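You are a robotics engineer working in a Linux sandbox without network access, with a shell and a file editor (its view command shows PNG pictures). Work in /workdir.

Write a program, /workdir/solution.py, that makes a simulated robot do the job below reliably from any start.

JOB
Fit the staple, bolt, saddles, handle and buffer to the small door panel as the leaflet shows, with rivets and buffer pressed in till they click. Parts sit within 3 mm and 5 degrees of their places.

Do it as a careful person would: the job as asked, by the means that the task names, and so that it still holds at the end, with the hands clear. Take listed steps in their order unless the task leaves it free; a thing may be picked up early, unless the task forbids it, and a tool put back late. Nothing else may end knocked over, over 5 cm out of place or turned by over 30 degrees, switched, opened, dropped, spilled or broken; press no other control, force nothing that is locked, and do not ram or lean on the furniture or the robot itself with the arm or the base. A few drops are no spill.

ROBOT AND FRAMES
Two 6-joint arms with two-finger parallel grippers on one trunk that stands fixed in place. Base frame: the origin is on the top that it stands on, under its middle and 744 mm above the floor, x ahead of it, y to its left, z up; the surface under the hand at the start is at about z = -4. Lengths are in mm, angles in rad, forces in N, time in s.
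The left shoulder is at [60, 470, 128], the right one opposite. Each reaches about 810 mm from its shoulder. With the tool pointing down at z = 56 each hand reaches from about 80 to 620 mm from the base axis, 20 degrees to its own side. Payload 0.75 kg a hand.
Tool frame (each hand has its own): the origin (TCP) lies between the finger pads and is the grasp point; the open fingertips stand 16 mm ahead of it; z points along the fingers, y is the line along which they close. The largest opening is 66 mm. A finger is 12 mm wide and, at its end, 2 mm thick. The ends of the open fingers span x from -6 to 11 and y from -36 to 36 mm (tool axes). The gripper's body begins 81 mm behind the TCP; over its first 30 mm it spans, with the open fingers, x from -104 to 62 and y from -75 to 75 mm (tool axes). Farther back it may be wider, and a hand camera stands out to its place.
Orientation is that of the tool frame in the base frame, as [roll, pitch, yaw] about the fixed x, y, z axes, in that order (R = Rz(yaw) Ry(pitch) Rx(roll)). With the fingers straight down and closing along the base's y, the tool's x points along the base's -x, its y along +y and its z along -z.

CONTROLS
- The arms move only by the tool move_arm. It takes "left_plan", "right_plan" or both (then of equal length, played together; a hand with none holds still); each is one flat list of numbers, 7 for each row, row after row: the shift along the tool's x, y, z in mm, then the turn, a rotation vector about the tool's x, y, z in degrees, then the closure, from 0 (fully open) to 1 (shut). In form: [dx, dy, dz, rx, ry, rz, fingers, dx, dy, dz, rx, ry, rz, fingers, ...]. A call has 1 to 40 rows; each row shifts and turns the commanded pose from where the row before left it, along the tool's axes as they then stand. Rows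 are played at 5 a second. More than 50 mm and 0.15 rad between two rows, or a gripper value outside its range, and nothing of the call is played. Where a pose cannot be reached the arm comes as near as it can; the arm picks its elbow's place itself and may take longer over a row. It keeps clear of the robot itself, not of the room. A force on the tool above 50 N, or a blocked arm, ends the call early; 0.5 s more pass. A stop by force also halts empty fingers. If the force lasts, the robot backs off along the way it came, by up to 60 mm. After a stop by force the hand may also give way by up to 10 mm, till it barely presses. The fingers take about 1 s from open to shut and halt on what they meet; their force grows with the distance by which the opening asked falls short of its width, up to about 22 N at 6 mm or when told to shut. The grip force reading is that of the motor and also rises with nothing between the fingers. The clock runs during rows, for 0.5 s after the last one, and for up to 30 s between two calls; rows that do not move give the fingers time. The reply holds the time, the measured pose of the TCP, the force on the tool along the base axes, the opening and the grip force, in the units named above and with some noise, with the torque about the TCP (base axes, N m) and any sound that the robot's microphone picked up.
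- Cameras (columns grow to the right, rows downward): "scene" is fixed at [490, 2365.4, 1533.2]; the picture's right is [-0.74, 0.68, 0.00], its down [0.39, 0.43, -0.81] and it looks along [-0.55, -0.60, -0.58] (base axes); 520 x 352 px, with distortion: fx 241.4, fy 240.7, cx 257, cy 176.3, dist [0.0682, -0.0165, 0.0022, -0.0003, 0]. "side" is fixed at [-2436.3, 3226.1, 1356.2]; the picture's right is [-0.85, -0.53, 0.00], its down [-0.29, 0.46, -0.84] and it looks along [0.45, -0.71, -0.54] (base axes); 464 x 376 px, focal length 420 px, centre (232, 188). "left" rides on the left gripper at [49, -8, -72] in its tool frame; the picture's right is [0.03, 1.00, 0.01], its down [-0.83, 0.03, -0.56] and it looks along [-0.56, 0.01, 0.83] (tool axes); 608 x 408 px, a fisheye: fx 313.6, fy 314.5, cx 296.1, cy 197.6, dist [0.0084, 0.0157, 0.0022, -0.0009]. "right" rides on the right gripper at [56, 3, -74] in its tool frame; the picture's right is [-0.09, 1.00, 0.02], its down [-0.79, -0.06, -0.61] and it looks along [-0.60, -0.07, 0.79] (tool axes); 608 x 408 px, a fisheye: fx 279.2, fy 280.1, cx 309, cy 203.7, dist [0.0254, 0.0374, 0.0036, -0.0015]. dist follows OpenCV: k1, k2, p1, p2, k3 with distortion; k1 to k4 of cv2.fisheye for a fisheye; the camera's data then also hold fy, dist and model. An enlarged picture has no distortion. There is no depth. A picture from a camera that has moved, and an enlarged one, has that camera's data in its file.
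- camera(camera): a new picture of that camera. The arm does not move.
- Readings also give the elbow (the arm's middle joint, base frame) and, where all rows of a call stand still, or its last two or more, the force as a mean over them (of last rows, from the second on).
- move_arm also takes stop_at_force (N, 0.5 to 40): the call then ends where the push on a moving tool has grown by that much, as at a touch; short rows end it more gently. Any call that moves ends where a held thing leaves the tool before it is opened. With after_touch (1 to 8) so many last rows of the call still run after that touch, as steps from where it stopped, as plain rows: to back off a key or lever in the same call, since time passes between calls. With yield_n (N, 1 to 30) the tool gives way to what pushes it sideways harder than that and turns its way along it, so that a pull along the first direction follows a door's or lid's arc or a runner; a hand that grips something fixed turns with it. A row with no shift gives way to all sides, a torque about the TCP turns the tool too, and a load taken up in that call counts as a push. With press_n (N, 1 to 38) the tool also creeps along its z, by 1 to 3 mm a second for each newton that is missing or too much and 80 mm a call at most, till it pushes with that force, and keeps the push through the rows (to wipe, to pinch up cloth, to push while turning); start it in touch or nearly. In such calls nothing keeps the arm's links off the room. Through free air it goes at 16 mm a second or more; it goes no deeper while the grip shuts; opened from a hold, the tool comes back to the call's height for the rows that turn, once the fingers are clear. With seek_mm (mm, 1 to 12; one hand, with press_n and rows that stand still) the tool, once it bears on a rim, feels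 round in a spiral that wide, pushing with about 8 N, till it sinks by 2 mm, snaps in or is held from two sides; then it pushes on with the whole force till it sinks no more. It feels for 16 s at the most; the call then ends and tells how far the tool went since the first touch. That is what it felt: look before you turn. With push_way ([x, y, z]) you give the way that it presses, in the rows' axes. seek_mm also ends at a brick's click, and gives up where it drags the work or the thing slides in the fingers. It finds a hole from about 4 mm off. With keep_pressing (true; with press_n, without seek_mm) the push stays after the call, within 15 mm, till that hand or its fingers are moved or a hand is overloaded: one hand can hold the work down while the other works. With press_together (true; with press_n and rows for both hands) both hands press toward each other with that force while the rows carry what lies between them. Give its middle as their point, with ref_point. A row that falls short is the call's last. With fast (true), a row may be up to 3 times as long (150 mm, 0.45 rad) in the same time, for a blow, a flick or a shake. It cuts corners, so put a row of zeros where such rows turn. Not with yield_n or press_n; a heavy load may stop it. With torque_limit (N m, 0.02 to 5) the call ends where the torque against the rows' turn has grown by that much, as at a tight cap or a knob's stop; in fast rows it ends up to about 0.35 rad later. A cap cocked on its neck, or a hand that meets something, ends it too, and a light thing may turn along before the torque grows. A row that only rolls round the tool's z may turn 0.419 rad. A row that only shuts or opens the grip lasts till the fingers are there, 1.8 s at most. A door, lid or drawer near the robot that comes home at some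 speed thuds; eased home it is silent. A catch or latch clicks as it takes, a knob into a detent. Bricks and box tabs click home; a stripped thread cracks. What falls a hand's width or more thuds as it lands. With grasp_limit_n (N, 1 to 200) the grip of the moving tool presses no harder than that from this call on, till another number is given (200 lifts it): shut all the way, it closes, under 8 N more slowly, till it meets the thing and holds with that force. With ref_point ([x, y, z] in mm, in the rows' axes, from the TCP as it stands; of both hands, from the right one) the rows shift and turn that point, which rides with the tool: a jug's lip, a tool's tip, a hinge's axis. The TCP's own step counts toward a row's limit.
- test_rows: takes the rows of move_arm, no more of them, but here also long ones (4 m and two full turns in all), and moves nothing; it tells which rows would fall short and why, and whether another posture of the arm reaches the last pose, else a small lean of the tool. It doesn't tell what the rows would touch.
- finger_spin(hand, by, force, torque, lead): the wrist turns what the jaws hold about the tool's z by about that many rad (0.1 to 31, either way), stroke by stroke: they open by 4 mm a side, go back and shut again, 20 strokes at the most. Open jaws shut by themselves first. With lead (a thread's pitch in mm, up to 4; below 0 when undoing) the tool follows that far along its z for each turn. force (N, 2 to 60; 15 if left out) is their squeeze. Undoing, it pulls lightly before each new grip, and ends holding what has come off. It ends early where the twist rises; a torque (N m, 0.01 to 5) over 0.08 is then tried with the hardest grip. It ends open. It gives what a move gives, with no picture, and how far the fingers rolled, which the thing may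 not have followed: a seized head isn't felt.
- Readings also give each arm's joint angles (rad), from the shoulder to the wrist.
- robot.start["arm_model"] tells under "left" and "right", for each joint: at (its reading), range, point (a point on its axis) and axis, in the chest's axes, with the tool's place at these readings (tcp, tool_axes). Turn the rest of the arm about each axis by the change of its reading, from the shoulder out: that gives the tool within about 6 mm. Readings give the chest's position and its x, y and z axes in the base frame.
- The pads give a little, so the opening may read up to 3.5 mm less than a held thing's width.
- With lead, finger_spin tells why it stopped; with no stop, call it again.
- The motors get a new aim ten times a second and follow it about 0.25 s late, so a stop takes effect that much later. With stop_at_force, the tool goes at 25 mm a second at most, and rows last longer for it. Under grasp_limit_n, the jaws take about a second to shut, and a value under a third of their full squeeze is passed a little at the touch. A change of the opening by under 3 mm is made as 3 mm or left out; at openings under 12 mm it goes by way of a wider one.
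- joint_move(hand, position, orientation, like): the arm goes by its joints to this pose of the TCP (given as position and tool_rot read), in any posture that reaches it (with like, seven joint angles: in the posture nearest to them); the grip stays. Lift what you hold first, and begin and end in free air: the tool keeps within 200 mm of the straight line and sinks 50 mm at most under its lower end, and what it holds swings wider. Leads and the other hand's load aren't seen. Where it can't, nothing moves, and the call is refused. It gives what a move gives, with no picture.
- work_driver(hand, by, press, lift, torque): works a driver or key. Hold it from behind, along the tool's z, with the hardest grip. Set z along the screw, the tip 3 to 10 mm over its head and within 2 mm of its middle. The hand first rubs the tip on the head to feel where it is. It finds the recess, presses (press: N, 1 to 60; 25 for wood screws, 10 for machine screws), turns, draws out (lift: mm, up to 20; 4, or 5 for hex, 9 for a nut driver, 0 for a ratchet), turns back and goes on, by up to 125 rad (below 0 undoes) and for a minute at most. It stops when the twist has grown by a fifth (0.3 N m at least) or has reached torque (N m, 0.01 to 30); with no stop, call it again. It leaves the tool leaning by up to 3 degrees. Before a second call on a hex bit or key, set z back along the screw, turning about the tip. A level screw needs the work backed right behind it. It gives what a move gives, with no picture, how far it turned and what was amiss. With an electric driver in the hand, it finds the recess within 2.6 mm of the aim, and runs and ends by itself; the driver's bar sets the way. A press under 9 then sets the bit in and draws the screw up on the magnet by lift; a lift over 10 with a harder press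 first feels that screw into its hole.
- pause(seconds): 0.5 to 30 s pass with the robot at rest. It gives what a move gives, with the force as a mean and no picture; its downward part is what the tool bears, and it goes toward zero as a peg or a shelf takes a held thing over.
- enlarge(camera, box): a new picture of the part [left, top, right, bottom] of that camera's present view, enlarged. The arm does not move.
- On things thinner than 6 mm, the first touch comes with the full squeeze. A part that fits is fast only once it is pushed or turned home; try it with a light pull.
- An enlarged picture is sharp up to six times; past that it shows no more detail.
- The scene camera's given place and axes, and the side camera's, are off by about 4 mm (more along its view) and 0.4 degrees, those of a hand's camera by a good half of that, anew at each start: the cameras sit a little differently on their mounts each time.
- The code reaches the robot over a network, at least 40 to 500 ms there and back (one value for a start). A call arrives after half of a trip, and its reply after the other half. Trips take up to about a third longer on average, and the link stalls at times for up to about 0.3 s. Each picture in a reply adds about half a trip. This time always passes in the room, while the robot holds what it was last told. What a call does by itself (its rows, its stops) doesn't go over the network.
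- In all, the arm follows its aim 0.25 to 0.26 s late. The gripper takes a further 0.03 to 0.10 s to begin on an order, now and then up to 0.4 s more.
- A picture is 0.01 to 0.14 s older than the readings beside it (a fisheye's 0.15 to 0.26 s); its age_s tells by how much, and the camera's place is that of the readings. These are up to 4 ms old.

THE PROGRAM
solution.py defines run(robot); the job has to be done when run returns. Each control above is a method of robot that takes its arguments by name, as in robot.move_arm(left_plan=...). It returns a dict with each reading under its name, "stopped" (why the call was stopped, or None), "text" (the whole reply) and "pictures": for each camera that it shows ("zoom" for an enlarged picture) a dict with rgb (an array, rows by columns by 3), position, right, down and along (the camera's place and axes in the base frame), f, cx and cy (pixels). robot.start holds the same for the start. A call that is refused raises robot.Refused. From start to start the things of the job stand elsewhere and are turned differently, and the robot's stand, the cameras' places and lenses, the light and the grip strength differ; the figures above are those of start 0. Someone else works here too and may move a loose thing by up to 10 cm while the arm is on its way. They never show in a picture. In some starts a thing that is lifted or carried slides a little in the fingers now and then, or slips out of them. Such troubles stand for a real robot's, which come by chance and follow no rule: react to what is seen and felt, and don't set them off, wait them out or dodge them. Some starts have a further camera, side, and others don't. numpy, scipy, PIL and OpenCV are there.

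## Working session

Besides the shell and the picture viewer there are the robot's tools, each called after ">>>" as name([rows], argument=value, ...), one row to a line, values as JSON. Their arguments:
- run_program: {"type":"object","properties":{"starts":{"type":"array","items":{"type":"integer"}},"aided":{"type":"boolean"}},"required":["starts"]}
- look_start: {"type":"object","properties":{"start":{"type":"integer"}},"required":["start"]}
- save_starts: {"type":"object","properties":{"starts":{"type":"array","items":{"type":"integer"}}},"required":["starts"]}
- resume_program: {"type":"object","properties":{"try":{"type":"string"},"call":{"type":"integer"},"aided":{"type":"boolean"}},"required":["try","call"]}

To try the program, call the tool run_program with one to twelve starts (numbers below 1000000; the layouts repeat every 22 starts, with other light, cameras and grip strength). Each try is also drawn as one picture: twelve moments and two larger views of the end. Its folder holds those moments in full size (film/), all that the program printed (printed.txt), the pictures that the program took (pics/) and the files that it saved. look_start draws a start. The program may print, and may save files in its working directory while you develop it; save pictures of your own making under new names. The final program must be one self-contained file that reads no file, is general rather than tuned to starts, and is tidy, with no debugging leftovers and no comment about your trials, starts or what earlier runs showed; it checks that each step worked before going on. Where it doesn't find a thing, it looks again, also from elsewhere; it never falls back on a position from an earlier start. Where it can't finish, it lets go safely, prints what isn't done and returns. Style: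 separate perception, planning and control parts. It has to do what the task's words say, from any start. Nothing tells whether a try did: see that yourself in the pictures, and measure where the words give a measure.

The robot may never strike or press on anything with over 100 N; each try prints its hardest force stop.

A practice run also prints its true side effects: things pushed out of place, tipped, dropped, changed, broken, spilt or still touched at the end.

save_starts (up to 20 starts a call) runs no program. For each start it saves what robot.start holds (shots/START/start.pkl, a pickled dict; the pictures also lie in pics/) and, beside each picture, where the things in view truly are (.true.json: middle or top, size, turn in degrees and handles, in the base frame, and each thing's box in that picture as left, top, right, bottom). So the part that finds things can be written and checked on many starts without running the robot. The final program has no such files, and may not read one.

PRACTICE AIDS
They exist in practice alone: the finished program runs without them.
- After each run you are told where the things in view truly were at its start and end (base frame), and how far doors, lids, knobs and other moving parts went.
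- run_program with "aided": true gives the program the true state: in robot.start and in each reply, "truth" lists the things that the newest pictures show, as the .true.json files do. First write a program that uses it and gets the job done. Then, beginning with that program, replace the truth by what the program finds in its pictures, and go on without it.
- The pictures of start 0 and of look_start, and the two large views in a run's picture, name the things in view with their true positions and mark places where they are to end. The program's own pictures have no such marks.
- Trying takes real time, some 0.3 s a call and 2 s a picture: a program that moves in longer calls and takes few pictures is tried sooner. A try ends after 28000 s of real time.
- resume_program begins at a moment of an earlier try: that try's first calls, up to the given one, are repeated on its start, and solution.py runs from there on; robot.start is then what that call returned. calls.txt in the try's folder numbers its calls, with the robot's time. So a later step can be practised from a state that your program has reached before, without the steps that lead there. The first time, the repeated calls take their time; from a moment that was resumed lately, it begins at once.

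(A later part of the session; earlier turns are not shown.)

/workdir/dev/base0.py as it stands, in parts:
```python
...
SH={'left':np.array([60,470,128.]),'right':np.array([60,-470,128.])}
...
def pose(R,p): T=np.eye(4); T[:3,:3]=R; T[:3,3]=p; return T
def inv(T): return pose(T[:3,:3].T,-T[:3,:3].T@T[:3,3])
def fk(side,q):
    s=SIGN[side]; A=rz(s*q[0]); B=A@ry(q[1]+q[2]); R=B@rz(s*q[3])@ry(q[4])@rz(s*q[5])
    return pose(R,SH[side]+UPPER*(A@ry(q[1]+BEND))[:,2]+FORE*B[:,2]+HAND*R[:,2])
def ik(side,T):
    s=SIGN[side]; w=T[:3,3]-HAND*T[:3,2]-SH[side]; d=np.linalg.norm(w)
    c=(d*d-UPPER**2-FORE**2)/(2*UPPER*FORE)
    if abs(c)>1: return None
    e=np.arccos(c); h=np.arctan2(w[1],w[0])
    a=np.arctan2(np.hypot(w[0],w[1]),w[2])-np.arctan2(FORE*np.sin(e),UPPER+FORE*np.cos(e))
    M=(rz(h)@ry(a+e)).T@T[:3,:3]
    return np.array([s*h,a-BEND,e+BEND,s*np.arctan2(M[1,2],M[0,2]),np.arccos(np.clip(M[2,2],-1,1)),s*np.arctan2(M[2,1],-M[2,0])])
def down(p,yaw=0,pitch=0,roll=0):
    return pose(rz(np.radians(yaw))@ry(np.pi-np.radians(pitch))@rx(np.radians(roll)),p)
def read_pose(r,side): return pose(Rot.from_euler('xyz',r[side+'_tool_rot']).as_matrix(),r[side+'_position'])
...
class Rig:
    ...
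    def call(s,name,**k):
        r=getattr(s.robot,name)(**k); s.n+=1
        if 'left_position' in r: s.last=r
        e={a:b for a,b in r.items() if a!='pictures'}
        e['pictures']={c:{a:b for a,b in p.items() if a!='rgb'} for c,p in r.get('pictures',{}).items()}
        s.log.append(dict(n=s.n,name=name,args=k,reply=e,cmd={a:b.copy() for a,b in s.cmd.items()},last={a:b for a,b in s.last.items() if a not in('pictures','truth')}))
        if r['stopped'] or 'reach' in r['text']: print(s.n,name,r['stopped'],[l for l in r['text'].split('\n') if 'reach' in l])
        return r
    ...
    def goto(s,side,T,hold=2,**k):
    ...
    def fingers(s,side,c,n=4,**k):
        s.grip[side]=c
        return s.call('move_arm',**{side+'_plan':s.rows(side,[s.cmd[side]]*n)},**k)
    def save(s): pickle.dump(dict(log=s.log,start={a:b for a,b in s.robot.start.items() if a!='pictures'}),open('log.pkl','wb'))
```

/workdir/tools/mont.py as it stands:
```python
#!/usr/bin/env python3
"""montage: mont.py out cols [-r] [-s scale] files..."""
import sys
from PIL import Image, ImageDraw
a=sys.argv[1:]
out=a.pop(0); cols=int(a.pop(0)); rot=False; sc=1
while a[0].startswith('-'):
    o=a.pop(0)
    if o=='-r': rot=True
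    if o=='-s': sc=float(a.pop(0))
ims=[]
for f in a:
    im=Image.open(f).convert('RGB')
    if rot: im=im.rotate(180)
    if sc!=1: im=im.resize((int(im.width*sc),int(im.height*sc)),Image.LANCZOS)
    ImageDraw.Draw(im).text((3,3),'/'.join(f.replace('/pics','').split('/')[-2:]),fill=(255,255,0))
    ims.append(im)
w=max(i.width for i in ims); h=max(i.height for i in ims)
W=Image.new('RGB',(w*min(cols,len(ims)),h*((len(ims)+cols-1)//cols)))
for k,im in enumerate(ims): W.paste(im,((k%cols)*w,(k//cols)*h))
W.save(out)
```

>>> run_program(starts=[0,1])

```text
start 0: the program ran to its end; ended at 109 s after 78 calls; force stops 0; side effects: none; picture: runs/004_start0/film.png
truly, at the start (base frame, mm): wide-footed staple middle [24.0, -176.0, 8.0], turned -69.0 degrees; heavy hasp bolt middle [416.0, 237.0, 14.0], turned 94.0 degrees; bolt saddle middle [279.0, -486.0, 2.0], turned -23.0 degrees; bolt saddle middle [398.0, -383.0, 2.0], turned -130.0 degrees; pull handle middle [100.0, 195.0, 13.0], turned 59.0 degrees; brass rivet middle [428.0, -196.0, 0.0], turned 35.0 degrees; brass rivet middle [454.0, -277.0, 0.0], turned -32.0 degrees; brass rivet middle [215.0, -363.0, 0.0], turned -117.0 degrees; brass rivet middle [405.0, -266.0, 0.0], turned 146.0 degrees; brass rivet middle [336.0, -314.0, 0.0], turned 22.0 degrees; brass rivet middle [446.0, -428.0, 0.0], turned 90.0 degrees; brass rivet middle [139.0, -81.0, 0.0], turned -55.0 degrees; rubber buffer middle [195.0, -282.0, 4.0], turned 107.0 degrees; small door panel middle [315.0, -86.0, 15.0], turned -94.0 degrees; door leaflet middle [617.0, -23.0, 139.0], turned -94.0 degrees
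truly, at the end (base frame, mm): heavy hasp bolt middle [416.0, 237.0, 14.0], turned 94.0 degrees; bolt saddle middle [279.0, -486.0, 2.0], turned -23.0 degrees; bolt saddle middle [398.0, -383.0, 2.0], turned -130.0 degrees; pull handle middle [100.0, 195.0, 13.0], turned 59.0 degrees; brass rivet middle [454.0, -277.0, 0.0], turned -32.0 degrees; brass rivet middle [215.0, -363.0, 0.0], turned -117.0 degrees; brass rivet middle [405.0, -266.0, 0.0], turned 146.0 degrees; brass rivet middle [545.0, -381.0, 0.0], turned 59.0 degrees; brass rivet middle [336.0, -314.0, 0.0], turned 22.0 degrees; brass rivet middle [446.0, -428.0, 0.0], turned 90.0 degrees; brass rivet middle [139.0, -81.0, 0.0], turned -55.0 degrees; rubber buffer middle [195.0, -282.0, 4.0], turned 107.0 degrees; small door panel middle [315.0, -86.0, 15.0], turned -94.0 degrees; door leaflet middle [617.0, -23.0, 139.0], turned -94.0 degrees
0.2, 0.0]
j5 40    70.7 [ 328.7 -330.6  117. ] [-1.3 -0.6 -3. ] [-1.2 10.3 -0.4  2.3  7.3 34.5] [ 0.  0.  0. -0.  0. 40.] [0.7, 0.3, -1.0]
j5 35    71.8 [ 329.7 -330.5  116.7] [-0.3 -0.5 -3.3] [-1.7 11.1 -0.3  1.1  2.4 32.5] [ 0.  0.  0. -0.  0. 35.] [-1.0, 0.1, -0.3]
j5 30    72.9 [ 329.7 -330.5  116.7] [-0.3 -0.5 -3.3] [-1.7 11.1 -0.3  1.1  2.4 32.5] [ 0.  0.  0. -0.  0. 30.] [0.8, -0.4, -0.4]
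j5 20    74.0 [ 330.1 -330.5  116.8] [ 0.1 -0.5 -3.2] [-2.7 10.4  0.2  1.7 -0.  17.3] [ 0.  0.  0. -0.  0. 20.] [0.7, 0.5, -0.8]
j5 10    75.0 [ 329.9 -330.6  116.7] [-0.1 -0.6 -3.3] [-2.9 10.4  0.5  2.2  0.5 13.8] [ 0.  0.  0. -0.  0. 10.] [0.7, -0.3, -1.2]
j5 0     76.1 [ 329.8 -330.6  116.7] [-0.2 -0.6 -3.3] [-3.  10.7  0.2  2.5  1.4 -0.4] [ 0.  0.  0. -0.  0.  0.] [0.0, 0.0, -0.9]
B        79.2 [ 249.1 -201.9  211.4] [-0.9 -1.9 -8.6] [ 543.6 -212.2  -62.6 -120.   -70.7 -607. ] [ 541.3 -224.3  -74.8 -114.7  -73.8 -618. ] [0.8, -0.3, -0.9]
A        82.2 [ 332.5 -329.4  121.6] [2.5 0.6 1.6] [-0.5 -1.9 -3.6 -2.5 -6.8 -1.2] [0. 0. 0. 0. 0. 0.] [0.3, 0.3, 0.5]
C        84.7 [ 417.8 -452.1   98.8] [-2.2 -2.1 -1.2] [-506.6  424.4 -430.   140.6  371.8  304.2] [-499.8  428.8 -441.7  139.3  377.1  315. ] [-2.1, -0.1, 0.0]
A        87.2 [ 331.  -329.7  117.1] [ 1.   0.3 -2.9] [ 0.1 16.  -7.1 -1.3  5.3  2.2] [0. 0. 0. 0. 0. 0.] [3.1, 1.0, 0.7]
B        90.3 [ 249.1 -203.4  212.1] [-0.9 -3.4 -7.9] [ 538.4 -217.3  -60.5 -114.9  -69.2 -621.8] [ 541.3 -224.3  -74.8 -114.7  -73.8 -618. ] [1.0, 0.6, -0.6]
A        93.4 [ 332.9 -328.5  123.4] [2.9 1.5 3.4] [  2.6  -1.2 -10.9  -4.4   0.6  -1.3] [0. 0. 0. 0. 0. 0.] [-0.5, 0.3, 0.5]
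C        95.8 [ 418.1 -448.8   99.6] [-1.9  1.2 -0.4] [-498.   425.4 -434.1  141.9  375.7  313.4] [-499.8  428.8 -441.7  139.3  377.1  315. ] [-3.0, 0.5, -0.3]
A        98.3 [ 331.9 -330.4  116.2] [ 1.9 -0.4 -3.8] [-3.3 20.1 -8.4 -1.3  4.7  1.7] [0. 0. 0. 0. 0. 0.] [2.5, 1.6, -0.1]
B        101.4 [ 249.4 -202.8  211.7] [-0.6 -2.8 -8.3] [ 542.8 -216.6  -58.7 -122.9  -73.9 -607.8] [ 541.3 -224.3  -74.8 -114.7  -73.8 -618. ] [0.3, 0.4, -0.3]
A        104.5 [ 331.8 -328.4  121.6] [1.8 1.6 1.6] [ 3.4 -2.4 -3.  -2.5 -6.8 -1.2] [0. 0. 0. 0. 0. 0.] [0.0, 0.5, 0.6]
C        106.9 [ 418.5 -451.4   96.9] [-1.5 -1.4 -3.1] [-504.9  427.6 -428.6  141.3  365.1  303.4] [-499.8  428.8 -441.7  139.3  377.1  315. ] [-2.8, -0.6, -0.3]
A        109.4 [ 332.3 -332.   116. ] [ 2.3 -2.  -4. ] [-9.  16.1 -3.3 -0.4 -1.4 -2.3] [0. 0. 0. 0. 0. 0.] [2.7, 0.7, 0.7]
48.308430671691895

start 1: the program ran to its end; ended at 129 s after 78 calls; force stops 0; side effects: none; picture: runs/004_start1/film.png
truly, at the start (base frame, mm): wide-footed staple middle [396.0, -223.0, 7.0], turned -134.0 degrees; heavy hasp bolt middle [365.0, 413.0, 3.0], turned 111.0 degrees; bolt saddle middle [411.0, -444.0, 1.0], turned 8.0 degrees; bolt saddle middle [139.0, -220.0, 1.0], turned -161.0 degrees; pull handle middle [460.0, 192.0, 13.0], turned -10.0 degrees; brass rivet middle [551.0, -364.0, -1.0], turned 98.0 degrees; brass rivet middle [152.0, -348.0, -1.0], turned -116.0 degrees; brass rivet middle [474.0, 58.0, -1.0], turned 105.0 degrees; brass rivet middle [485.0, -30.0, -1.0], turned -21.0 degrees; brass rivet middle [481.0, -198.0, -1.0], turned -27.0 degrees; brass rivet middle [422.0, -290.0, -1.0], turned 102.0 degrees; brass rivet middle [191.0, -145.0, -1.0], turned 63.0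 degrees; brass rivet middle [503.0, -360.0, -1.0], turned -32.0 degrees; rubber buffer middle [238.0, -203.0, 4.0], turned 166.0 degrees
truly, at the end (base frame, mm): wide-footed staple middle [396.0, -223.0, 7.0], turned -134.0 degrees; heavy hasp bolt middle [365.0, 413.0, 3.0], turned 111.0 degrees; bolt saddle middle [411.0, -444.0, 1.0], turned 8.0 degrees; pull handle middle [460.0, 192.0, 13.0], turned -10.0 degrees; brass rivet middle [551.0, -364.0, -1.0], turned 98.0 degrees; brass rivet middle [474.0, 58.0, -1.0], turned 105.0 degrees; brass rivet middle [485.0, -30.0, -1.0], turned -21.0 degrees; brass rivet middle [481.0, -198.0, -1.0], turned -27.0 degrees; brass rivet middle [422.0, -290.0, -1.0], turned 102.0 degrees; brass rivet middle [503.0, -360.0, -1.0], turned -32.0 degrees; rubber buffer middle [238.0, -203.0, 4.0], turned 166.0 degrees; small door panel middle [315.0, 15.0, 14.0], turned -83.0 degrees
 40    86.0 [ 328.9 -331.7  116.1] [-1.1 -1.7 -3.9] [ 1.3  9.3  4.  -7.5  2.1 36.7] [ 0.  0.  0. -0.  0. 40.] [-0.2, -0.9, -0.2]
j5 35    87.3 [ 329.  -331.7  116.1] [-1.  -1.7 -3.9] [ 1.1  9.6  3.6 -7.5  2.2 36.5] [ 0.  0.  0. -0.  0. 35.] [0.4, 0.9, -0.9]
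j5 30    88.7 [ 329.5 -331.3  116.3] [-0.5 -1.3 -3.7] [ 1.9  9.3  3.2 -8.1 -0.2 37.6] [ 0.  0.  0. -0.  0. 30.] [1.2, 0.3, -0.5]
j5 20    90.0 [ 329.2 -330.8  116.4] [-0.8 -0.8 -3.6] [ 1.   8.9  3.2 -3.4 -0.1 26.8] [ 0.  0.  0. -0.  0. 20.] [0.3, -0.3, -0.6]
j5 10    91.3 [ 328.6 -331.3  116.2] [-1.4 -1.3 -3.8] [ 0.7  9.   3.9 -3.9  2.7 16.7] [ 0.  0.  0. -0.  0. 10.] [1.1, 0.6, -1.5]
j5 0     92.7 [ 328.7 -331.3  116.2] [-1.3 -1.3 -3.8] [ 0.7  9.3  3.6 -4.1  2.7  7.7] [ 0.  0.  0. -0.  0.  0.] [0.4, 1.0, -0.5]
B        96.0 [ 250.2 -202.   211.7] [ 0.2 -2.  -8.3] [ 543.  -210.4  -64.9 -124.4  -69.8 -611.6] [ 541.3 -224.3  -74.8 -114.7  -73.8 -618. ] [0.0, 0.3, -2.1]
A        99.3 [ 333.6 -329.2  121.7] [3.6 0.8 1.7] [ 1.   0.5 -6.6 -6.8 -7.5 -2. ] [0. 0. 0. 0. 0. 0.] [0.4, 0.0, 1.0]
C        102.1 [ 420.  -450.1  100.1] [ 0.  -0.1  0.1] [-500.2  430.5 -444.   139.4  380.4  309.6] [-499.8  428.8 -441.7  139.3  377.1  315. ] [-2.7, -0.5, -0.8]
A        104.8 [ 332.7 -329.8  116.2] [ 2.7  0.2 -3.8] [-2.7 20.4 -8.8 -1.3  0.3  1.4] [0. 0. 0. 0. 0. 0.] [2.7, 1.9, 0.0]
B        108.2 [ 250.2 -202.9  210.5] [ 0.2 -2.9 -9.5] [ 540.9 -209.2  -63.1 -123.1  -67.5 -612.8] [ 541.3 -224.3  -74.8 -114.7  -73.8 -618. ] [0.3, 0.5, -2.2]
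A        111.5 [ 333.2 -331.2  122.8] [ 3.2 -1.2  2.8] [-4.4 -4.3 -5.3 -6.5 -3.1 -5.6] [0. 0. 0. 0. 0. 0.] [0.6, 0.7, 0.7]
C        114.2 [ 420.  -452.1  100. ] [ 0.  -2.1  0. ] [-505.1  429.4 -442.4  138.3  378.4  305.1] [-499.8  428.8 -441.7  139.3  377.1  315. ] [-3.6, -0.3, -1.4]
A        117.0 [ 331.9 -331.2  118.4] [ 1.9 -1.2 -1.6] [-6.4 10.7 -5.9  0.   3.2  0.2] [0. 0. 0. 0. 0. 0.] [2.7, 1.4, 0.6]
B        120.3 [ 250.7 -203.3  210.1] [ 0.7 -3.3 -9.9] [ 538.4 -211.6  -58.9 -122.4  -73.4 -612.7] [ 541.3 -224.3  -74.8 -114.7  -73.8 -618. ] [-0.3, -0.1, -0.7]
A        123.7 [ 334.  -330.4  121.5] [ 4.  -0.4  1.5] [ -2.4  -0.9  -4.3  -7.9 -10.2 -10. ] [0. 0. 0. 0. 0. 0.] [0.5, 0.0, 0.5]
C        126.4 [ 419.2 -451.1   99.1] [-0.8 -1.1 -0.9] [-502.2  429.5 -438.8  138.   376.8  305.3] [-499.8  428.8 -441.7  139.3  377.1  315. ] [-2.7, -0.2, -0.5]
A        129.1 [ 331.9 -331.   117.5] [ 1.9 -1.  -2.5] [-4.6 14.1 -6.5 -1.9  3.4 -0.4] [0. 0. 0. 0. 0. 0.] [1.7, 0.6, -0.3]
53.3655788898468
```

```bash
cd /workdir && ls runs; cat runs/*4_start0/printed.txt | sed 's/  */ /g'
```

```text
002_start0
003_start0
004_start0
004_start1
A 2.0 [ 330.1 -328. 124.1] [0.1 2. 4.1] [ 5.2 -8.7 -5.2 0.8 3.3 4.4] [ 0. 0. 0. -0. 0. 0.] [-0.2, 0.3, 1.3]
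pause 3.2 [ 329.8 -328.1 123.1] [-0.2 1.9 3.1] [ 5.3 -8.4 -1.9 0.8 -0.2 3.4] [ 0. 0. 0. -0. 0. 0.] [1.2, -0.7, 1.4]
pause 5.4 [ 329.8 -328.1 123.1] [-0.2 1.9 3.1] [ 5.3 -8.4 -1.9 0.8 -0.2 3.4] [ 0. 0. 0. -0. 0. 0.] [-0.3, 0.9, 1.1]
pause 8.5 [ 329.8 -328.1 123.1] [-0.2 1.9 3.1] [ 5.3 -8.4 -1.9 0.8 -0.2 3.4] [ 0. 0. 0. -0. 0. 0.] [0.0, 0.5, 0.8]
still 9.5 [ 329.8 -328.1 123.1] [-0.2 1.9 3.1] [ 5.3 -8.4 -1.9 0.8 -0.2 3.4] [ 0. 0. 0. -0. 0. 0.] [1.1, 1.4, 1.9]
still 11.3 [ 329.8 -328.1 123.1] [-0.2 1.9 3.1] [ 5.3 -8.4 -1.9 0.8 -0.2 3.4] [ 0. 0. 0. -0. 0. 0.] [0.5, 0.0, 2.4]
j0 5 12.4 [ 330. -328.2 122.3] [0.7 0.5 2.3] [ 4.7 -7. -0.6 0.9 -3. 2.8] [ 5. 0. 0. -0. 0. -0.] [0.3, -0.4, 1.6]
j0 10 13.5 [ 329.4 -328.2 121. ] [ 0.8 -0.9 1. ] [ 6.1 -2.5 -0.9 0. -0. -0.5] [10. 0. 0. -0. 0. -0.] [-1.4, -0.2, -0.1]
j0 20 14.6 [ 328.4 -326. 121.2] [ 1.3 -1.4 1.2] [12.6 -2.3 -1.8 2.5 0.7 -2.9] [20. -0. 0. 0. 0. 0.] [-0.3, -0.8, -0.6]
j0 30 15.6 [ 325.9 -322.1 121.2] [ 0.2 -0.1 1.2] [29.2 -3.3 -0.7 0. 0.6 -0.4] [30. 0. 0. -0. 0. 0.] [0.1, 0.5, 1.1]
j0 40 16.7 [ 325.1 -319.9 121. ] [ 0.9 -0.6 1. ] [36.5 -2.7 -0.7 0.5 -1.4 -0.2] [40. 0. -0. -0. 0. -0.] [0.2, 0.7, -0.4]
j0 35 17.8 [ 325.1 -320. 121. ] [0.2 0.6 1. ] [36.5 -2. -1.4 0. 0. -3.1] [35. 0. -0. -0. 0. 0.] [-0.3, 0.1, 0.4]
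j0 30 18.9 [ 326. -321.8 121.1] [0.3 0.2 1.1] [28.2 -1.9 -1.9 3. 1.3 -6.5] [30. 0. 0. -0. 0. 0.] [-0.1, -0.2, 0.5]
j0 20 20.0 [ 327.2 -324.3 121. ] [0.1 0.3 1. ] [21.1 -3.3 0.1 -0.5 -1. 0.7] [20. -0. 0. 0. 0. 0.] [-1.2, 0.1, -0.1]
j0 10 21.0 [ 328.6 -327.1 121.1] [0. 0.2 1.1] [ 9.1 -3.2 -0.4 2.5 0.2 -3.4] [10. 0. 0. -0. 0. -0.] [-0.4, -1.0, -0.2]
j0 0 22.1 [ 330.7 -330.1 121.2] [ 0.7 -0.1 1.2] [-1.7 -1.3 -2.9 0.5 1.7 -3.5] [ 0. 0. 0. -0. 0. 0.] [-0.8, -0.1, 0.3]
j1 5 23.1 [ 330.7 -330.1 120.9] [ 0.7 -0.1 2.4] [-1.7 -0.9 -2.2 0.5 0.6 -3.5] [ 0. 5. 0. -0. -0. 0.] [-0.1, -0.6, 0.2]
j1 10 24.2 [ 330.4 -330.2 118.5] [ 0.5 -0.2 1.5] [-1.8 6.1 -1.2 0.9 0.4 -3.7] [-0. 10. 0. -0. 0. 0.] [-1.6, -1.2, -0.4]
j1 20 25.3 [ 330.4 -330.1 116.1] [0.6 0. 2.2] [-1.2 14.5 -1.8 0.6 0.6 -3.1] [-0. 20. -0. -0. 0. -0.] [-1.0, 0.7, 0.5]
j1 30 26.4 [ 330.1 -330.2 113.2] [ 0.4 -0. 2.3] [-2. 23.3 -1. 2.1 0.3 -4.5] [ 0. 30. 0. -0. 0. 0.] [-1.3, -0.1, 0.6]
j1 40 27.5 [ 330. -330.3 110.3] [ 0.5 -0. 2.5] [-1.4 32.3 -0.4 0.8 -0.7 -3.4] [ 0. 40. 0. 0. 0. 0.] [-0.3, -1.3, 0.3]
j1 35 28.6 [ 330. -330.4 110.3] [ 0.4 -0.2 0.9] [-1.6 32.1 -0.2 0.8 -0.8 -3.7] [-0. 35. 0. -0. 0. -0.] [-1.0, 0.2, -0.6]
j1 30 29.6 [ 329.1 -330.7 110.4] [-0.6 -0.5 -0.5] [-2.1 30.7 1. 2.2 2. -4.7] [ 0. 30. 0. -0. 0. 0.] [0.2, 0.5, 0.4]
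j1 20 30.8 [ 329.2 -330.7 110.4] [-0.6 -0.6 -3.5] [-2.2 31. 0.7 2.2 2.1 -4.9] [-0. 20. -0. -0. 0. -0.] [0.2, -1.1, -1.1]
j1 10 31.8 [ 330. -330.3 112.4] [ 0.1 -0.3 -4.6] [ 0.1 26.6 -1.7 -1.6 1.8 1. ] [-0. 10. 0. -0. 0. 0.] [2.0, 0.7, -1.3]
j1 0 32.9 [ 329.9 -330.1 114.6] [-0.1 -0.1 -5.4] [-0.5 17.9 -0.2 0.6 -0. -2.4] [ 0. 0. 0. -0. 0. 0.] [1.6, 1.4, -0.9]
j2 5 34.0 [ 329.9 -330. 116.3] [ 1.3 0.7 -2.3] [-0.8 12.6 -0.5 1.5 0.6 -3. ] [-0. -0. 5. 0. 0. -0.] [3.3, 1.1, 0.0]
j2 10 35.1 [ 328.4 -331.1 115. ] [ 1.2 0.3 -2.2] [-1.8 11.4 5.6 1.6 0.2 -4. ] [ 0. 0. 10. -0. 0. 0.] [3.4, 1.1, 0.3]
j2 20 36.1 [ 326.2 -331.9 113. ] [ 1.8 1. -1.5] [-1.7 11.4 13. 3.2 -0. -2.5] [-0. -0. 20. -0. 0. 0.] [2.1, 1.3, -0.1]
j2 30 37.2 [ 322.8 -333.3 110.1] [ 1.2 1.1 -1.7] [-0.1 9.8 25.5 2.3 -1.5 -2.9] [-0. -0. 30. -0. 0. 0.] [1.9, 1.1, -0.4]
j2 40 38.3 [ 320.5 -335.4 106.8] [ 1.8 0.5 -2.3] [-0.8 12.6 34.9 -0.9 -2. -2.5] [-0. -0. 40. -0. 0. -0.] [2.3, 1.4, 0.6]
j2 35 39.4 [ 320.5 -335.4 106.8] [ 0.4 -0.3 -3.7] [-0.8 12.6 34.9 -0.9 -2. -2.5] [-0. -0. 35. -0. 0. -0.] [0.2, 0.1, -1.9]
j2 30 40.4 [ 320.2 -335.6 106.8] [-1.4 -1.2 -5. ] [-1.6 12.6 34.9 0. -0.3 -3.6] [-0. -0. 30. -0. 0. 0.] [-0.2, 0.5, -1.9]
j2 20 41.5 [ 323.1 -334. 109.9] [-1.3 -1.1 -4.6] [-2.1 11.7 24.2 1.3 0.6 -4.4] [-0. -0. 20. -0. 0. 0.] [-0.2, -0.8, -1.1]
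j2 10 42.6 [ 325.3 -333.3 112.3] [-1.9 -1.9 -4.9] [-1.8 9.8 17.4 -1.2 0.4 -3.1] [ 0. 0. 10. -0. 0. 0.] [-0.5, 0.1, -2.3]
j2 0 43.6 [ 328.9 -331. 116. ] [-1.1 -1. -4. ] [-2.2 11.6 1.7 1.6 3.9 -4.5] [ 0. 0. 0. -0. 0. 0.] [-0.4, 0.4, -1.2]
j3 5 44.7 [ 329.1 -330.8 116.2] [-0.5 -1.6 -3.8] [-2.5 10.5 2.2 2.5 1.8 -5.1] [0. 0. 0. 5. 0. 0.] [0.5, -0.2, -1.1]
j3 10 45.8 [ 328.8 -329.7 116.3] [-0.4 -1.3 -3.7] [-2.8 11.3 1. 9. 2.5 -2.6] [ 0. 0. 0. 10. 0. -0.] [0.8, -0.3, -0.6]
j3 20 46.9 [ 328.1 -328.3 116.3] [-0.2 -1.6 -3.7] [-2.4 10.4 2. 16.7 0.9 -4.1] [ 0. 0. 0. 20. 0. 0.] [0.0, 0.1, -0.9]
j3 30 47.9 [ 327.7 -327. 116.7] [ 0.2 -1.9 -3.4] [-2.7 11.1 -0. 24.6 3. 0.7] [ 0. 0. 0. 30. 0. 0.] [-0.2, 0.0, -1.5]
j3 40 49.0 [ 326.7 -324.7 116.7] [ 0.1 -1.3 -3.4] [-2.4 11.2 0.1 37.6 2. -0.9] [ 0. 0. 0. 40. 0. 0.] [0.1, 0.2, -0.2]
j3 35 50.1 [ 326.9 -325. 116.7] [-0.2 -0.8 -3.4] [-3.6 11.3 -0.1 37.6 2.2 -5. ] [ 0. 0. 0. 35. 0. 0.] [1.3, 0.0, -1.1]
j3 30 51.3 [ 328.1 -325.7 116.8] [ 0.6 -0.6 -3.3] [-3. 10.8 -0. 30.3 -1.7 -1.8] [ 0. 0. 0. 30. 0. 0.] [1.5, 0.3, 0.5]
j3 20 52.4 [ 328.9 -327.4 116.7] [ 0.6 -0.7 -3.3] [-4.1 11.1 -0.1 22. -1.2 -3.8] [ 0. 0. 0. 20. 0. 0.] [0.2, 0.3, -0.4]
j3 10 53.5 [ 329.5 -328.7 116.7] [ 0.3 -0.3 -3.3] [-4.1 10.4 0.5 14.3 -2. -2.9] [ 0. 0. 0. 10. 0. -0.] [0.9, -0.1, 0.5]
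j3 0 54.5 [ 330.3 -330.1 116.8] [ 0.3 -0.1 -3.2] [-4.3 10.9 -0.5 5.8 -0.9 -4.9] [ 0. 0. 0. -0. 0. 0.] [0.6, 0.3, -1.7]
j4 5 55.6 [ 330.2 -330.2 116.8] [ 1.1 0.3 -3.2] [-4.4 10.5 0. 5.8 -0.9 -5.1] [ 0. 0. 0. -0. 5. 0.] [0.7, 0.0, -0.9]
j4 10 56.6 [ 328.9 -331.4 116.7] [ 0.7 -0.5 -3.3] [-3.4 11.5 -0.7 1.6 8.6 -4.7] [ 0. 0. 0. -0. 10. 0.] [-0.1, -0.1, -0.5]
j4 20 57.8 [ 327.3 -332.5 116.8] [ 0.8 -0.7 -3.2] [-2.9 11. -0.3 -0.6 17.7 -1.2] [ 0. 0. 0. -0. 20. 0.] [1.4, 0.3, -0.7]
j4 30 58.8 [ 325.1 -333.5 116.9] [ 0.4 -0.7 -3.2] [-3.1 10.1 0.6 0.5 28.5 -2. ] [ 0. 0. 0. -0. 30. 0.] [0.1, 0.6, -1.9]
j4 40 59.9 [ 323.8 -333.8 117.1] [ 0.9 -0.1 -3.1] [-1.3 9.8 0.4 -0.7 35.2 2.1] [ 0. 0. 0. -0. 40. 0.] [0.5, 0.7, -1.8]
j4 35 61.0 [ 323.7 -333.7 117. ] [-0.1 -0.5 -3.1] [-2. 10.7 -0.1 1.2 36.2 0.7] [ 0. 0. 0. -0. 35. -0.] [0.5, -0.1, -0.5]
j4 30 62.1 [ 323.7 -333.7 117. ] [-1. -0.9 -3.1] [-0.9 9.8 0.8 -0.7 34.9 2.5] [ 0. 0. 0. -0. 30. 0.] [1.1, 0.4, -0.9]
j4 20 63.1 [ 325.2 -332.5 117.2] [-1.3 -0.7 -2.8] [-1.5 10.9 -1.3 2.4 28.7 -1.1] [ 0. 0. 0. -0. 20. 0.] [-0.7, -0.2, -0.4]
j4 10 64.2 [ 327.2 -332.1 117.1] [-1. -1.2 -2.9] [-1.8 10.1 -0.4 -0.1 17.4 0.6] [ 0. 0. 0. -0. 10. 0.] [0.5, -0.4, -0.8]
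j4 0 65.3 [ 328.5 -331. 116.8] [-1.5 -1. -3.2] [-2.6 11.1 -0.6 3.1 9.3 -2.2] [ 0. 0. 0. -0. 0. 0.] [-0.3, -0.2, -0.3]
j5 5 66.3 [ 328.7 -330.9 116.7] [-1.3 -0.9 -3.3] [-2. 10.8 0.1 2.1 7.2 -1.2] [ 0. 0. 0. -0. 0. 5.] [-0.3, -0.3, -1.1]
j5 10 67.4 [ 328.7 -330.9 116.7] [-1.3 -0.9 -3.3] [-1.7 11.7 -0.8 1.7 8.6 3.1] [ 0. 0. 0. -0. 0. 10.] [-1.6, 0.1, -0.6]
j5 20 68.5 [ 328.8 -330.9 116.8] [-1.2 -0.9 -3.2] [-2.3 11. -0.4 2.4 7.5 14.3] [ 0. 0. 0. -0. 0. 20.] [-0.3, 0.4, -0.4]
j5 30 69.6 [ 329. -330.8 116.8] [-1. -0.8 -3.2] [-2.1 11.1 -0.6 2. 6.7 21.7] [ 0. 0. 0. -0. 0. 30.] [0.5, 0.2, 0.0]
j5 40 70.7 [ 328.7 -330.6 117. ] [-1.3 -0.6 -3. ] [-1.2 10.3 -0.4 2.3 7.3 34.5] [ 0. 0. 0. -0. 0. 40.] [0.7, 0.3, -1.0]
j5 35 71.8 [ 329.7 -330.5 116.7] [-0.3 -0.5 -3.3] [-1.7 11.1 -0.3 1.1 2.4 32.5] [ 0. 0. 0. -0. 0. 35.] [-1.0, 0.1, -0.3]
j5 30 72.9 [ 329.7 -330.5 116.7] [-0.3 -0.5 -3.3] [-1.7 11.1 -0.3 1.1 2.4 32.5] [ 0. 0. 0. -0. 0. 30.] [0.8, -0.4, -0.4]
j5 20 74.0 [ 330.1 -330.5 116.8] [ 0.1 -0.5 -3.2] [-2.7 10.4 0.2 1.7 -0. 17.3] [ 0. 0. 0. -0. 0. 20.] [0.7, 0.5, -0.8]
j5 10 75.0 [ 329.9 -330.6 116.7] [-0.1 -0.6 -3.3] [-2.9 10.4 0.5 2.2 0.5 13.8] [ 0. 0. 0. -0. 0. 10.] [0.7, -0.3, -1.2]
j5 0 76.1 [ 329.8 -330.6 116.7] [-0.2 -0.6 -3.3] [-3. 10.7 0.2 2.5 1.4 -0.4] [ 0. 0. 0. -0. 0. 0.] [0.0, 0.0, -0.9]
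B 79.2 [ 249.1 -201.9 211.4] [-0.9 -1.9 -8.6] [ 543.6 -212.2 -62.6 -120. -70.7 -607. ] [ 541.3 -224.3 -74.8 -114.7 -73.8 -618. ] [0.8, -0.3, -0.9]
A 82.2 [ 332.5 -329.4 121.6] [2.5 0.6 1.6] [-0.5 -1.9 -3.6 -2.5 -6.8 -1.2] [0. 0. 0. 0. 0. 0.] [0.3, 0.3, 0.5]
C 84.7 [ 417.8 -452.1 98.8] [-2.2 -2.1 -1.2] [-506.6 424.4 -430. 140.6 371.8 304.2] [-499.8 428.8 -441.7 139.3 377.1 315. ] [-2.1, -0.1, 0.0]
A 87.2 [ 331. -329.7 117.1] [ 1. 0.3 -2.9] [ 0.1 16. -7.1 -1.3 5.3 2.2] [0. 0. 0. 0. 0. 0.] [3.1, 1.0, 0.7]
B 90.3 [ 249.1 -203.4 212.1] [-0.9 -3.4 -7.9] [ 538.4 -217.3 -60.5 -114.9 -69.2 -621.8] [ 541.3 -224.3 -74.8 -114.7 -73.8 -618. ] [1.0, 0.6, -0.6]
A 93.4 [ 332.9 -328.5 123.4] [2.9 1.5 3.4] [ 2.6 -1.2 -10.9 -4.4 0.6 -1.3] [0. 0. 0. 0. 0. 0.] [-0.5, 0.3, 0.5]
C 95.8 [ 418.1 -448.8 99.6] [-1.9 1.2 -0.4] [-498. 425.4 -434.1 141.9 375.7 313.4] [-499.8 428.8 -441.7 139.3 377.1 315. ] [-3.0, 0.5, -0.3]
A 98.3 [ 331.9 -330.4 116.2] [ 1.9 -0.4 -3.8] [-3.3 20.1 -8.4 -1.3 4.7 1.7] [0. 0. 0. 0. 0. 0.] [2.5, 1.6, -0.1]
B 101.4 [ 249.4 -202.8 211.7] [-0.6 -2.8 -8.3] [ 542.8 -216.6 -58.7 -122.9 -73.9 -607.8] [ 541.3 -224.3 -74.8 -114.7 -73.8 -618. ] [0.3, 0.4, -0.3]
A 104.5 [ 331.8 -328.4 121.6] [1.8 1.6 1.6] [ 3.4 -2.4 -3. -2.5 -6.8 -1.2] [0. 0. 0. 0. 0. 0.] [0.0, 0.5, 0.6]
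C 106.9 [ 418.5 -451.4 96.9] [-1.5 -1.4 -3.1] [-504.9 427.6 -428.6 141.3 365.1 303.4] [-499.8 428.8 -441.7 139.3 377.1 315. ] [-2.8, -0.6, -0.3]
A 109.4 [ 332.3 -332. 116. ] [ 2.3 -2. -4. ] [-9. 16.1 -3.3 -0.4 -1.4 -2.3] [0. 0. 0. 0. 0. 0.] [2.7, 0.7, 0.7]
48.308430671691895
```

```bash
cd /workdir && cat > dev/cal4.py <<'E'
from cal3 import *
def run2(keys,show=True):
    size=dict(off=6,tr=3,tilt=2,mount=6,flex=6,link=3,gain=6,dir=6,sin=6,cos=6,gs=6)
    n=sum(size[k] for k in keys)
    def un(y):
        d={k:np.zeros(m) for k,m in size.items()}; i=0
        for k in keys: d[k]=y[i:i+size[k]]; i+=size[k]
        return d
    def tool(v,d):
        q=v['qq']+(d['off']+d['flex']*v['tau']+d['gain']*v['qq']+d['dir']*v['dir']+d['sin']*np.sin(v['qq'])+d['cos']*np.cos(v['qq'])+d['gs']*np.tanh(v['tau']/.05))/1000
        T=fk(v['side'],q); s=SIGN[v['side']]; A=rz(s*q[0])
        T[:3,3]+=d['link'][0]*(A@ry(q[1]+BEND))[:,2]+d['link'][1]*(A@ry(q[1]+q[2]))[:,2]+d['link'][2]*A[:,1]
        B=pose(np.eye(3),SH[v['side']])
        return B@pose(Rot.from_rotvec([*d['tilt']/1000,0]).as_matrix(),d['tr'])@inv(B)@T
    def res(x,raw=False):
        W=pose(rz(np.radians(-94)+x[3]/1000),np.array([315,-86,26])+x[:3]); s=0.958+x[4]/1000; out=[]
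        D={'right':un(x[5:5+n]),'left':un(x[5+n:])}
        for v in U:
            d=D[v['side']]
            T=tool(v,d)@MM[v['side']]@pose(Rot.from_rotvec(d['mount'][:3]/1000).as_matrix(),d['mount'][3:])
            Tc=v['Tc'].copy(); Tc[:3,3]*=s; Tc=W@Tc
            out.append(np.r_[T[:3,3]-Tc[:3,3],Rot.from_matrix(T[:3,:3]@Tc[:3,:3].T).as_rotvec()*300])
        if raw: return np.array(out)*[1,1,1,.191,.191,.191],D
        return np.r_[np.ravel(out),x[5:]*0.004,x[:3]*.1,D['left']['mount'][:3]*.04,D['right']['mount'][:3]*.04]
    s=least_squares(res,np.zeros(5+2*n),max_nfev=15); r,D=res(s.x,True)
    print(keys,'rms',np.sqrt((r**2).mean(0)),'cost',round(s.cost,2),'panel',s.x[:5])
    if show:
        for a,d in D.items(): print('  ',a,{k:d[k].round(1).tolist() for k in keys})
    return D,tool
MM={}
for a in SIGN:
    Ms=np.array([inv(v['T'])@v['C'] for v in U if v['side']==a]); MM[a]=pose(Rot.from_matrix(Ms[:,:3,:3]).mean().as_matrix(),Ms[:,:3,3].mean(0)); print(Ms[:,:3,3].std(0))
for v in U: v['qq']=ik(v['side'],v['C']@inv(MM[v['side']]))
D,tool=run2(['off','tr','mount'])
for a,p in (('right',[265.7,-322.8,330.4]),('right',[300,-100,30]),('right',[400,-400,0]),('right',[100,-150,0]),('left',[287.9,-3.9,215]),('left',[396,470,203]),('left',[300,100,0])):
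    q=ik(a,down(p)); print(a,p,tool(dict(side=a,qq=q,tau=0,dir=0),D[a])[:3,3]-p)
for extra in (['flex'],['tilt'],['link'],['gain'],['dir'],['gs'],['sin','cos']): run2(['off','tr','mount']+extra)
E
python3 dev/cal4.py
```

```text
[0.189 0.17  0.155]
[0.171 0.182 0.145]
['off', 'tr', 'mount'] rms [0.228 0.186 0.344 0.031 0.053 0.03 ] cost 11.93 panel [  0.003  -0.004  -0.009 -13.919  -0.851]
   right {'off': [7.8, 6.9, -6.3, -55.3, 31.3, -2.8], 'tr': [0.5, 3.7, 1.9], 'mount': [-4.4, 1.1, 0.9, -1.2, -2.2, -3.7]}
   left {'off': [8.8, 9.6, -3.1, -21.0, -22.3, 52.7], 'tr': [-2.6, -1.4, 3.7], 'mount': [1.1, 3.3, 1.6, 0.1, 0.2, 0.9]}
right [265.7, -322.8, 330.4] [ 1.904 -5.564  2.275]
right [300, -100, 30] [ 3.358 -3.577  0.812]
right [400, -400, 0] [-2.67  -2.644  1.111]
right [100, -150, 0] [ 5.413 -1.247  1.224]
left [287.9, -3.9, 215] [-0.823 -6.701 -0.445]
left [396, 470, 203] [ 3.291 -0.212  1.435]
left [300, 100, 0] [-0.639 -5.301  0.265]
['off', 'tr', 'mount', 'flex'] rms [0.227 0.171 0.336 0.03  0.032 0.03 ] cost 9.7 panel [  0.003  -0.004  -0.01  -14.083  -0.228]
   right {'off': [8.2, 5.2, -6.7, -55.4, 31.4, -2.1], 'tr': [0.7, 3.8, 2.1], 'mount': [-4.6, 1.3, 1.0, -1.2, -2.3, -3.6], 'flex': [-0.0, 0.1, 0.3, 4.2, 0.5, 0.9]}
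   left {'off': [9.2, 7.3, -21.8, -21.0, -22.2, 53.0], 'tr': [-2.5, -1.2, 3.9], 'mount': [1.1, 3.4, 1.6, 0.1, 0.2, 0.9], 'flex': [-0.0, 0.3, 3.6, -0.1, -0.5, -2.8]}
['off', 'tr', 'mount', 'tilt'] rms [0.161 0.131 0.135 0.022 0.029 0.02 ] cost 3.91 panel [ -0.002  -0.003  -0.006 -12.681  -1.474]
   right {'off': [10.2, 1.0, -7.0, -53.9, 32.3, -1.8], 'tr': [1.6, 3.0, 1.3], 'mount': [-4.5, 1.3, 1.1, -1.3, -2.0, -3.9], 'tilt': [-5.8, 2.0]}
   left {'off': [10.5, 6.1, -0.2, -15.1, -21.9, 56.3], 'tr': [-0.2, -1.1, 2.4], 'mount': [1.3, 3.1, 1.4, 0.1, 0.5, 0.8], 'tilt': [3.2, -6.5]}
['off', 'tr', 'mount', 'link'] rms [0.151 0.104 0.211 0.034 0.049 0.03 ] cost 8.47 panel [  -0.375    0.125    0.146  -10.285 -378.398]
   right {'off': [10.7, 6.7, -6.1, -55.4, 31.2, -3.5], 'tr': [101.5, 153.2, -39.0], 'mount': [-4.3, 1.1, 0.9, -0.6, 46.1, -27.9], 'link': [-120.7, -118.3, 0.4]}
   left {'off': [4.8, 9.0, -2.5, -21.0, -22.2, 52.4], 'tr': [97.9, -220.1, -38.0], 'mount': [1.1, 3.3, 1.6, 2.4, 44.5, -30.3], 'link': [-120.3, -118.3, -0.7]}
['off', 'tr', 'mount', 'gain'] rms [0.22  0.187 0.347 0.025 0.032 0.029] cost 9.78 panel [  0.003  -0.004  -0.01  -15.154   0.607]
   right {'off': [6.6, 6.2, -9.4, -55.4, 30.6, -2.1], 'tr': [0.2, 3.9, 2.4], 'mount': [-4.3, 1.3, 1.0, -1.2, -2.5, -3.5], 'gain': [0.5, 2.1, 2.0, -4.3, 0.7, -0.1]}
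   left {'off': [7.1, 7.3, -3.2, -21.0, -21.9, 52.9], 'tr': [-1.8, -1.2, 3.7], 'mount': [1.1, 3.3, 1.6, 0.1, -0.0, 1.2], 'gain': [2.7, 1.4, 0.7, 0.3, 0.5, -0.1]}
['off', 'tr', 'mount', 'dir'] rms [0.227 0.192 0.338 0.025 0.047 0.03 ] cost 10.91 panel [  0.003  -0.004  -0.009 -14.041  -0.389]
   right {'off': [7.9, 7.4, -6.3, -55.4, 30.9, -2.5], 'tr': [0.4, 3.6, 2.1], 'mount': [-4.5, 1.1, 0.9, -1.2, -2.2, -3.8], 'dir': [-0.2, -0.1, 0.2, -0.6, 0.2, -0.2]}
   left {'off': [8.9, 10.1, -3.4, -21.0, -22.5, 52.7], 'tr': [-2.6, -1.3, 3.8], 'mount': [1.1, 3.4, 1.6, 0.1, 0.2, 0.8], 'dir': [-0.0, 0.1, 0.3, 0.1, 0.3, -0.2]}
['off', 'tr', 'mount', 'gs'] rms [0.225 0.191 0.348 0.027 0.037 0.03 ] cost 10.38 panel [  0.003  -0.004  -0.009 -14.071  -0.803]
   right {'off': [8.0, 3.3, -2.9, -55.3, 31.2, -2.4], 'tr': [0.6, 3.8, 2.1], 'mount': [-4.6, 1.3, 1.0, -1.2, -2.3, -3.5], 'gs': [0.0, 3.3, -2.9, 1.1, 0.0, -0.1]}
   left {'off': [8.9, 4.8, -1.5, -21.0, -13.9, 52.7], 'tr': [-2.5, -1.3, 3.7], 'mount': [1.1, 3.3, 1.6, 0.1, 0.2, 0.9], 'gs': [0.0, 4.8, -1.5, -0.1, -8.5, -0.2]}
['off', 'tr', 'mount', 'sin', 'cos'] rms [0.218 0.185 0.348 0.025 0.031 0.029] cost 9.64 panel [  0.003  -0.003  -0.01  -13.463   0.778]
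   right {'off': [6.6, 8.8, -10.4, -52.9, 35.5, -2.0], 'tr': [0.9, 3.5, 2.4], 'mount': [-4.4, 1.3, 1.0, -1.2, -2.5, -3.6], 'sin': [2.3, 1.7, 4.4, -4.5, -3.9, -0.2], 'cos': [0.8, -2.7, -1.6, -2.6, -1.2, -0.1]}
   left {'off': [8.0, 6.4, -2.6, -23.8, -14.6, 52.7], 'tr': [-2.7, -1.6, 3.7], 'mount': [1.2, 3.3, 1.6, 0.1, -0.1, 1.2], 'sin': [1.8, 2.2, 0.7, 0.7, -6.5, -0.0], 'cos': [-2.6, 0.4, -0.6, 2.8, -1.9, 0.4]}
```

```bash
cd /workdir && cat > dev/c0.py <<'E'
from base0 import *
CAL={'right':{'off': [10.2, 1.0, -7.0, -53.9, 32.3, -1.8], 'tr': [1.6, 3.0, 1.3], 'mount': [-4.5, 1.3, 1.1, -1.3, -2.0, -3.9], 'tilt': [-5.8, 2.0]},
 'left':{'off': [10.5, 6.1, -0.2, -15.1, -21.9, 56.3], 'tr': [-0.2, -1.1, 2.4], 'mount': [1.3, 3.1, 1.4, 0.1, 0.5, 0.8], 'tilt': [3.2, -6.5]}}
def baseerr(side):
    d=CAL[side]; B=pose(np.eye(3),SH[side]); return B@pose(Rot.from_rotvec([d['tilt'][0]/1000,d['tilt'][1]/1000,0]).as_matrix(),d['tr'])@inv(B)
def true_tool(side,T): return baseerr(side)@fk(side,ik(side,T)+np.array(CAL[side]['off'])/1000)
def to_read(side,T):
    q=ik(side,inv(baseerr(side))@T)
    return None if q is None else fk(side,q-np.array(CAL[side]['off'])/1000)
def mount_err(side): m=np.array(CAL[side]['mount']); return pose(Rot.from_rotvec(m[:3]/1000).as_matrix(),m[3:])
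def campose(p):
    R=np.array([p['right'],p['down'],p['along']]).T; U,_,V=np.linalg.svd(R); return pose(U@V,p['position'])
def true_cam(side,T,C): return true_tool(side,T)@inv(T)@C@mount_err(side)
def fish(p,X):
    r=np.hypot(X[0],X[1]); t=np.arctan2(r,X[2]); k=p['dist']; td=t*(1+k[0]*t**2+k[1]*t**4+k[2]*t**6+k[3]*t**8)
    return np.array([p['cx']+p['f']*td*X[0]/r,p['cy']+p['fy']*td*X[1]/r])
def zoom_at(g,side,P,rad):
    p=g.robot.start['pictures'][side]; M=inv(read_pose(g.robot.start,side))@campose(p)
    C=true_tool(side,read_pose(g.last,side))@M@mount_err(side); X=inv(C)[:3]@np.r_[P,1]; u=fish(p,X); h=max(30,p['f']*rad/np.linalg.norm(X))
    return g.call('enlarge',camera=side,box=[int(max(0,u[0]-h)),int(max(0,u[1]-h)),int(min(608,u[0]+h)),int(min(408,u[1]+h))])
def view(g,side,P,d,yaw,pitch,roll=0,ang=.3):
    T=down([0,0,0],yaw,pitch,roll); T[:3,3]=np.array(P)-d*T[:3,:3]@np.array([-np.sin(ang),0,np.cos(ang)])-T[:3,:3]@np.array([52,0,-73])
    T=to_read(side,T)
    return T is not None and g.goto(side,T,hold=3) is not None
E
cat > solution.py <<'E'
import sys; sys.path.insert(0,'/workdir/dev')
from c0 import *
def run(robot):
    g=Rig(robot)
    def shots(name,side,P,rad,d,views):
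        g.goto(side,down([P[0],P[1],150]))
        for yaw,pitch in views:
            if view(g,side,P,d+(30 if pitch>20 else 0),yaw,pitch,ang=.35):
                zoom_at(g,side,P,rad); g.log[-1]['tag']=name
        g.goto(side,down([P[0],P[1],150]))
    try:
        g.goto('left',down([280,380,220]))
        shots('saddle','right',[398,-383,2],38,140,[(50,-20),(50,35),(-40,35),(5,25)])
        shots('rivet','right',[446,-428,0],15,125,[(0,-20),(0,35),(90,35),(-90,35)])
        shots('buffer','right',[195,-282,4],17,135,[(17,-20),(17,35),(107,35),(-73,25)])
        shots('staple','right',[24,-176,8],38,145,[(21,-20),(21,35),(111,35),(66,25)])
        shots('rack','right',[255,-370,15],85,220,[(0,-20),(90,25)])
        shots('pips','right',[300,-135,26],45,140,[(0,-20),(0,35),(90,35)])
        shots('corner','right',[215,-228,15],55,170,[(0,-20),(0,35),(90,35)])
        g.goto('right',down([300,-420,220]))
        shots('handle','left',[100,195,13],68,210,[(-121,-20),(-121,35),(-31,35),(-76,25)])
        shots('bolt','left',[416,237,14],105,280,[(4,-20),(4,30),(-86,30),(-176,0)])
        shots('hasp','left',[430,237,18],55,170,[(4,-20),(-86,35),(-176,20)])
        g.goto('left',down([280,200,220],-90,0))
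        g.goto('right',to_read('right',down([250,-200,120],0,0)))
        P=true_tool('right',read_pose(g.last,'right'))[:3,3]
        view(g,'left',P+[0,0,20],300,-90,70,ang=.35)
        for yaw in (0,90):
            g.goto('right',to_read('right',down([250,-200,120],yaw,0)))
            for c in (0,.4,.7,.8,.9,1):
                g.fingers('right',c,6); print(c,g.last['right_width'],g.last['right_grasp_force'])
                if c in (0,1): g.call('enlarge',camera='left',box=[130,0,470,380]); g.log[-1]['tag']='hand'
                if c in (0,.8,1): zoom_at(g,'left',P+[0,0,5],50 if c==0 else 30); g.log[-1]['tag']='tips'
    finally: g.save()
E
cat > dev/logs.py <<'E'
import pickle,glob,re,os,numpy as np
from PIL import Image
def load(run):
    L=pickle.load(open(run+'/log.pkl','rb'))
    fs=sorted([f for f in glob.glob(run+'/pics/*.png') if not os.path.basename(f).startswith('000_')],key=lambda f:int(os.path.basename(f).split('_')[0]))
    Z=[e for e in L['log'] if e['reply']['pictures']]
    assert len(Z)==len(fs),(len(Z),len(fs))
    for e,f in zip(Z,fs): e['file']=f; e['pic']=list(e['reply']['pictures'].values())[0]
    return L,Z
def rgb(e): return np.array(Image.open(e['file']).convert('RGB'))
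E
```

```text
(no output)
```

>>> run_program(starts=[0])

```text
start 0: the program ran to its end; ended at 247 s after 119 calls; force stops 0; side effects: none; picture: runs/005_start0/film.png
truly, at the start (base frame, mm): wide-footed staple middle [24.0, -176.0, 8.0], turned -69.0 degrees; heavy hasp bolt middle [416.0, 237.0, 14.0], turned 94.0 degrees; bolt saddle middle [279.0, -486.0, 2.0], turned -23.0 degrees; bolt saddle middle [398.0, -383.0, 2.0], turned -130.0 degrees; pull handle middle [100.0, 195.0, 13.0], turned 59.0 degrees; brass rivet middle [428.0, -196.0, 0.0], turned 35.0 degrees; brass rivet middle [454.0, -277.0, 0.0], turned -32.0 degrees; brass rivet middle [215.0, -363.0, 0.0], turned -117.0 degrees; brass rivet middle [405.0, -266.0, 0.0], turned 146.0 degrees; brass rivet middle [336.0, -314.0, 0.0], turned 22.0 degrees; brass rivet middle [446.0, -428.0, 0.0], turned 90.0 degrees; brass rivet middle [139.0, -81.0, 0.0], turned -55.0 degrees; rubber buffer middle [195.0, -282.0, 4.0], turned 107.0 degrees; small door panel middle [315.0, -86.0, 15.0], turned -94.0 degrees; door leaflet middle [617.0, -23.0, 139.0], turned -94.0 degrees
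truly, at the end (base frame, mm): wide-footed staple middle [24.0, -176.0, 8.0], turned -69.0 degrees; heavy hasp bolt middle [416.0, 237.0, 14.0], turned 94.0 degrees; bolt saddle middle [279.0, -486.0, 2.0], turned -23.0 degrees; bolt saddle middle [398.0, -383.0, 2.0], turned -130.0 degrees; pull handle middle [100.0, 195.0, 13.0], turned 59.0 degrees; brass rivet middle [428.0, -196.0, 0.0], turned 35.0 degrees; brass rivet middle [454.0, -277.0, 0.0], turned -32.0 degrees; brass rivet middle [215.0, -363.0, 0.0], turned -117.0 degrees; brass rivet middle [405.0, -266.0, 0.0], turned 146.0 degrees; brass rivet middle [336.0, -314.0, 0.0], turned 22.0 degrees; brass rivet middle [446.0, -428.0, 0.0], turned 90.0 degrees; brass rivet middle [139.0, -81.0, 0.0], turned -55.0 degrees; rubber buffer middle [195.0, -282.0, 4.0], turned 107.0 degrees; small door panel middle [315.0, -86.0, 15.0], turned -94.0 degrees; door leaflet middle [617.0, -23.0, 139.0], turned -94.0 degrees
0 66.1 0.1
0.4 39.9 0.0
0.7 19.9 0.1
0.8 12.9 0.2
0.9 5.9 0.1
1 0.0 16.7
0 65.5 0.0
0.4 39.5 0.0
0.7 19.2 0.1
0.8 13.3 0.0
0.9 7.0 0.1
1 0.0 17.5
```

```bash
cd /workdir && python3 - <<'E'
import sys,subprocess; sys.path.insert(0,'dev')
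from logs import *
L,Z=load('runs/005_start0')
def m(out,tags,cols,s): subprocess.run(['tools/mont.py',out,str(cols),'-r','-s',str(s)]+[e['file'] for e in Z if e['tag'] in tags])
m('/tmp/a.png',('saddle','rivet','buffer','staple'),4,.75); m('/tmp/b.png',('handle','bolt','hasp'),4,.75); m('/tmp/c.png',('rack','pips','corner'),4,.75); m('/tmp/d.png',('hand','tips'),5,.62)
E
```

```text
(no output)
```

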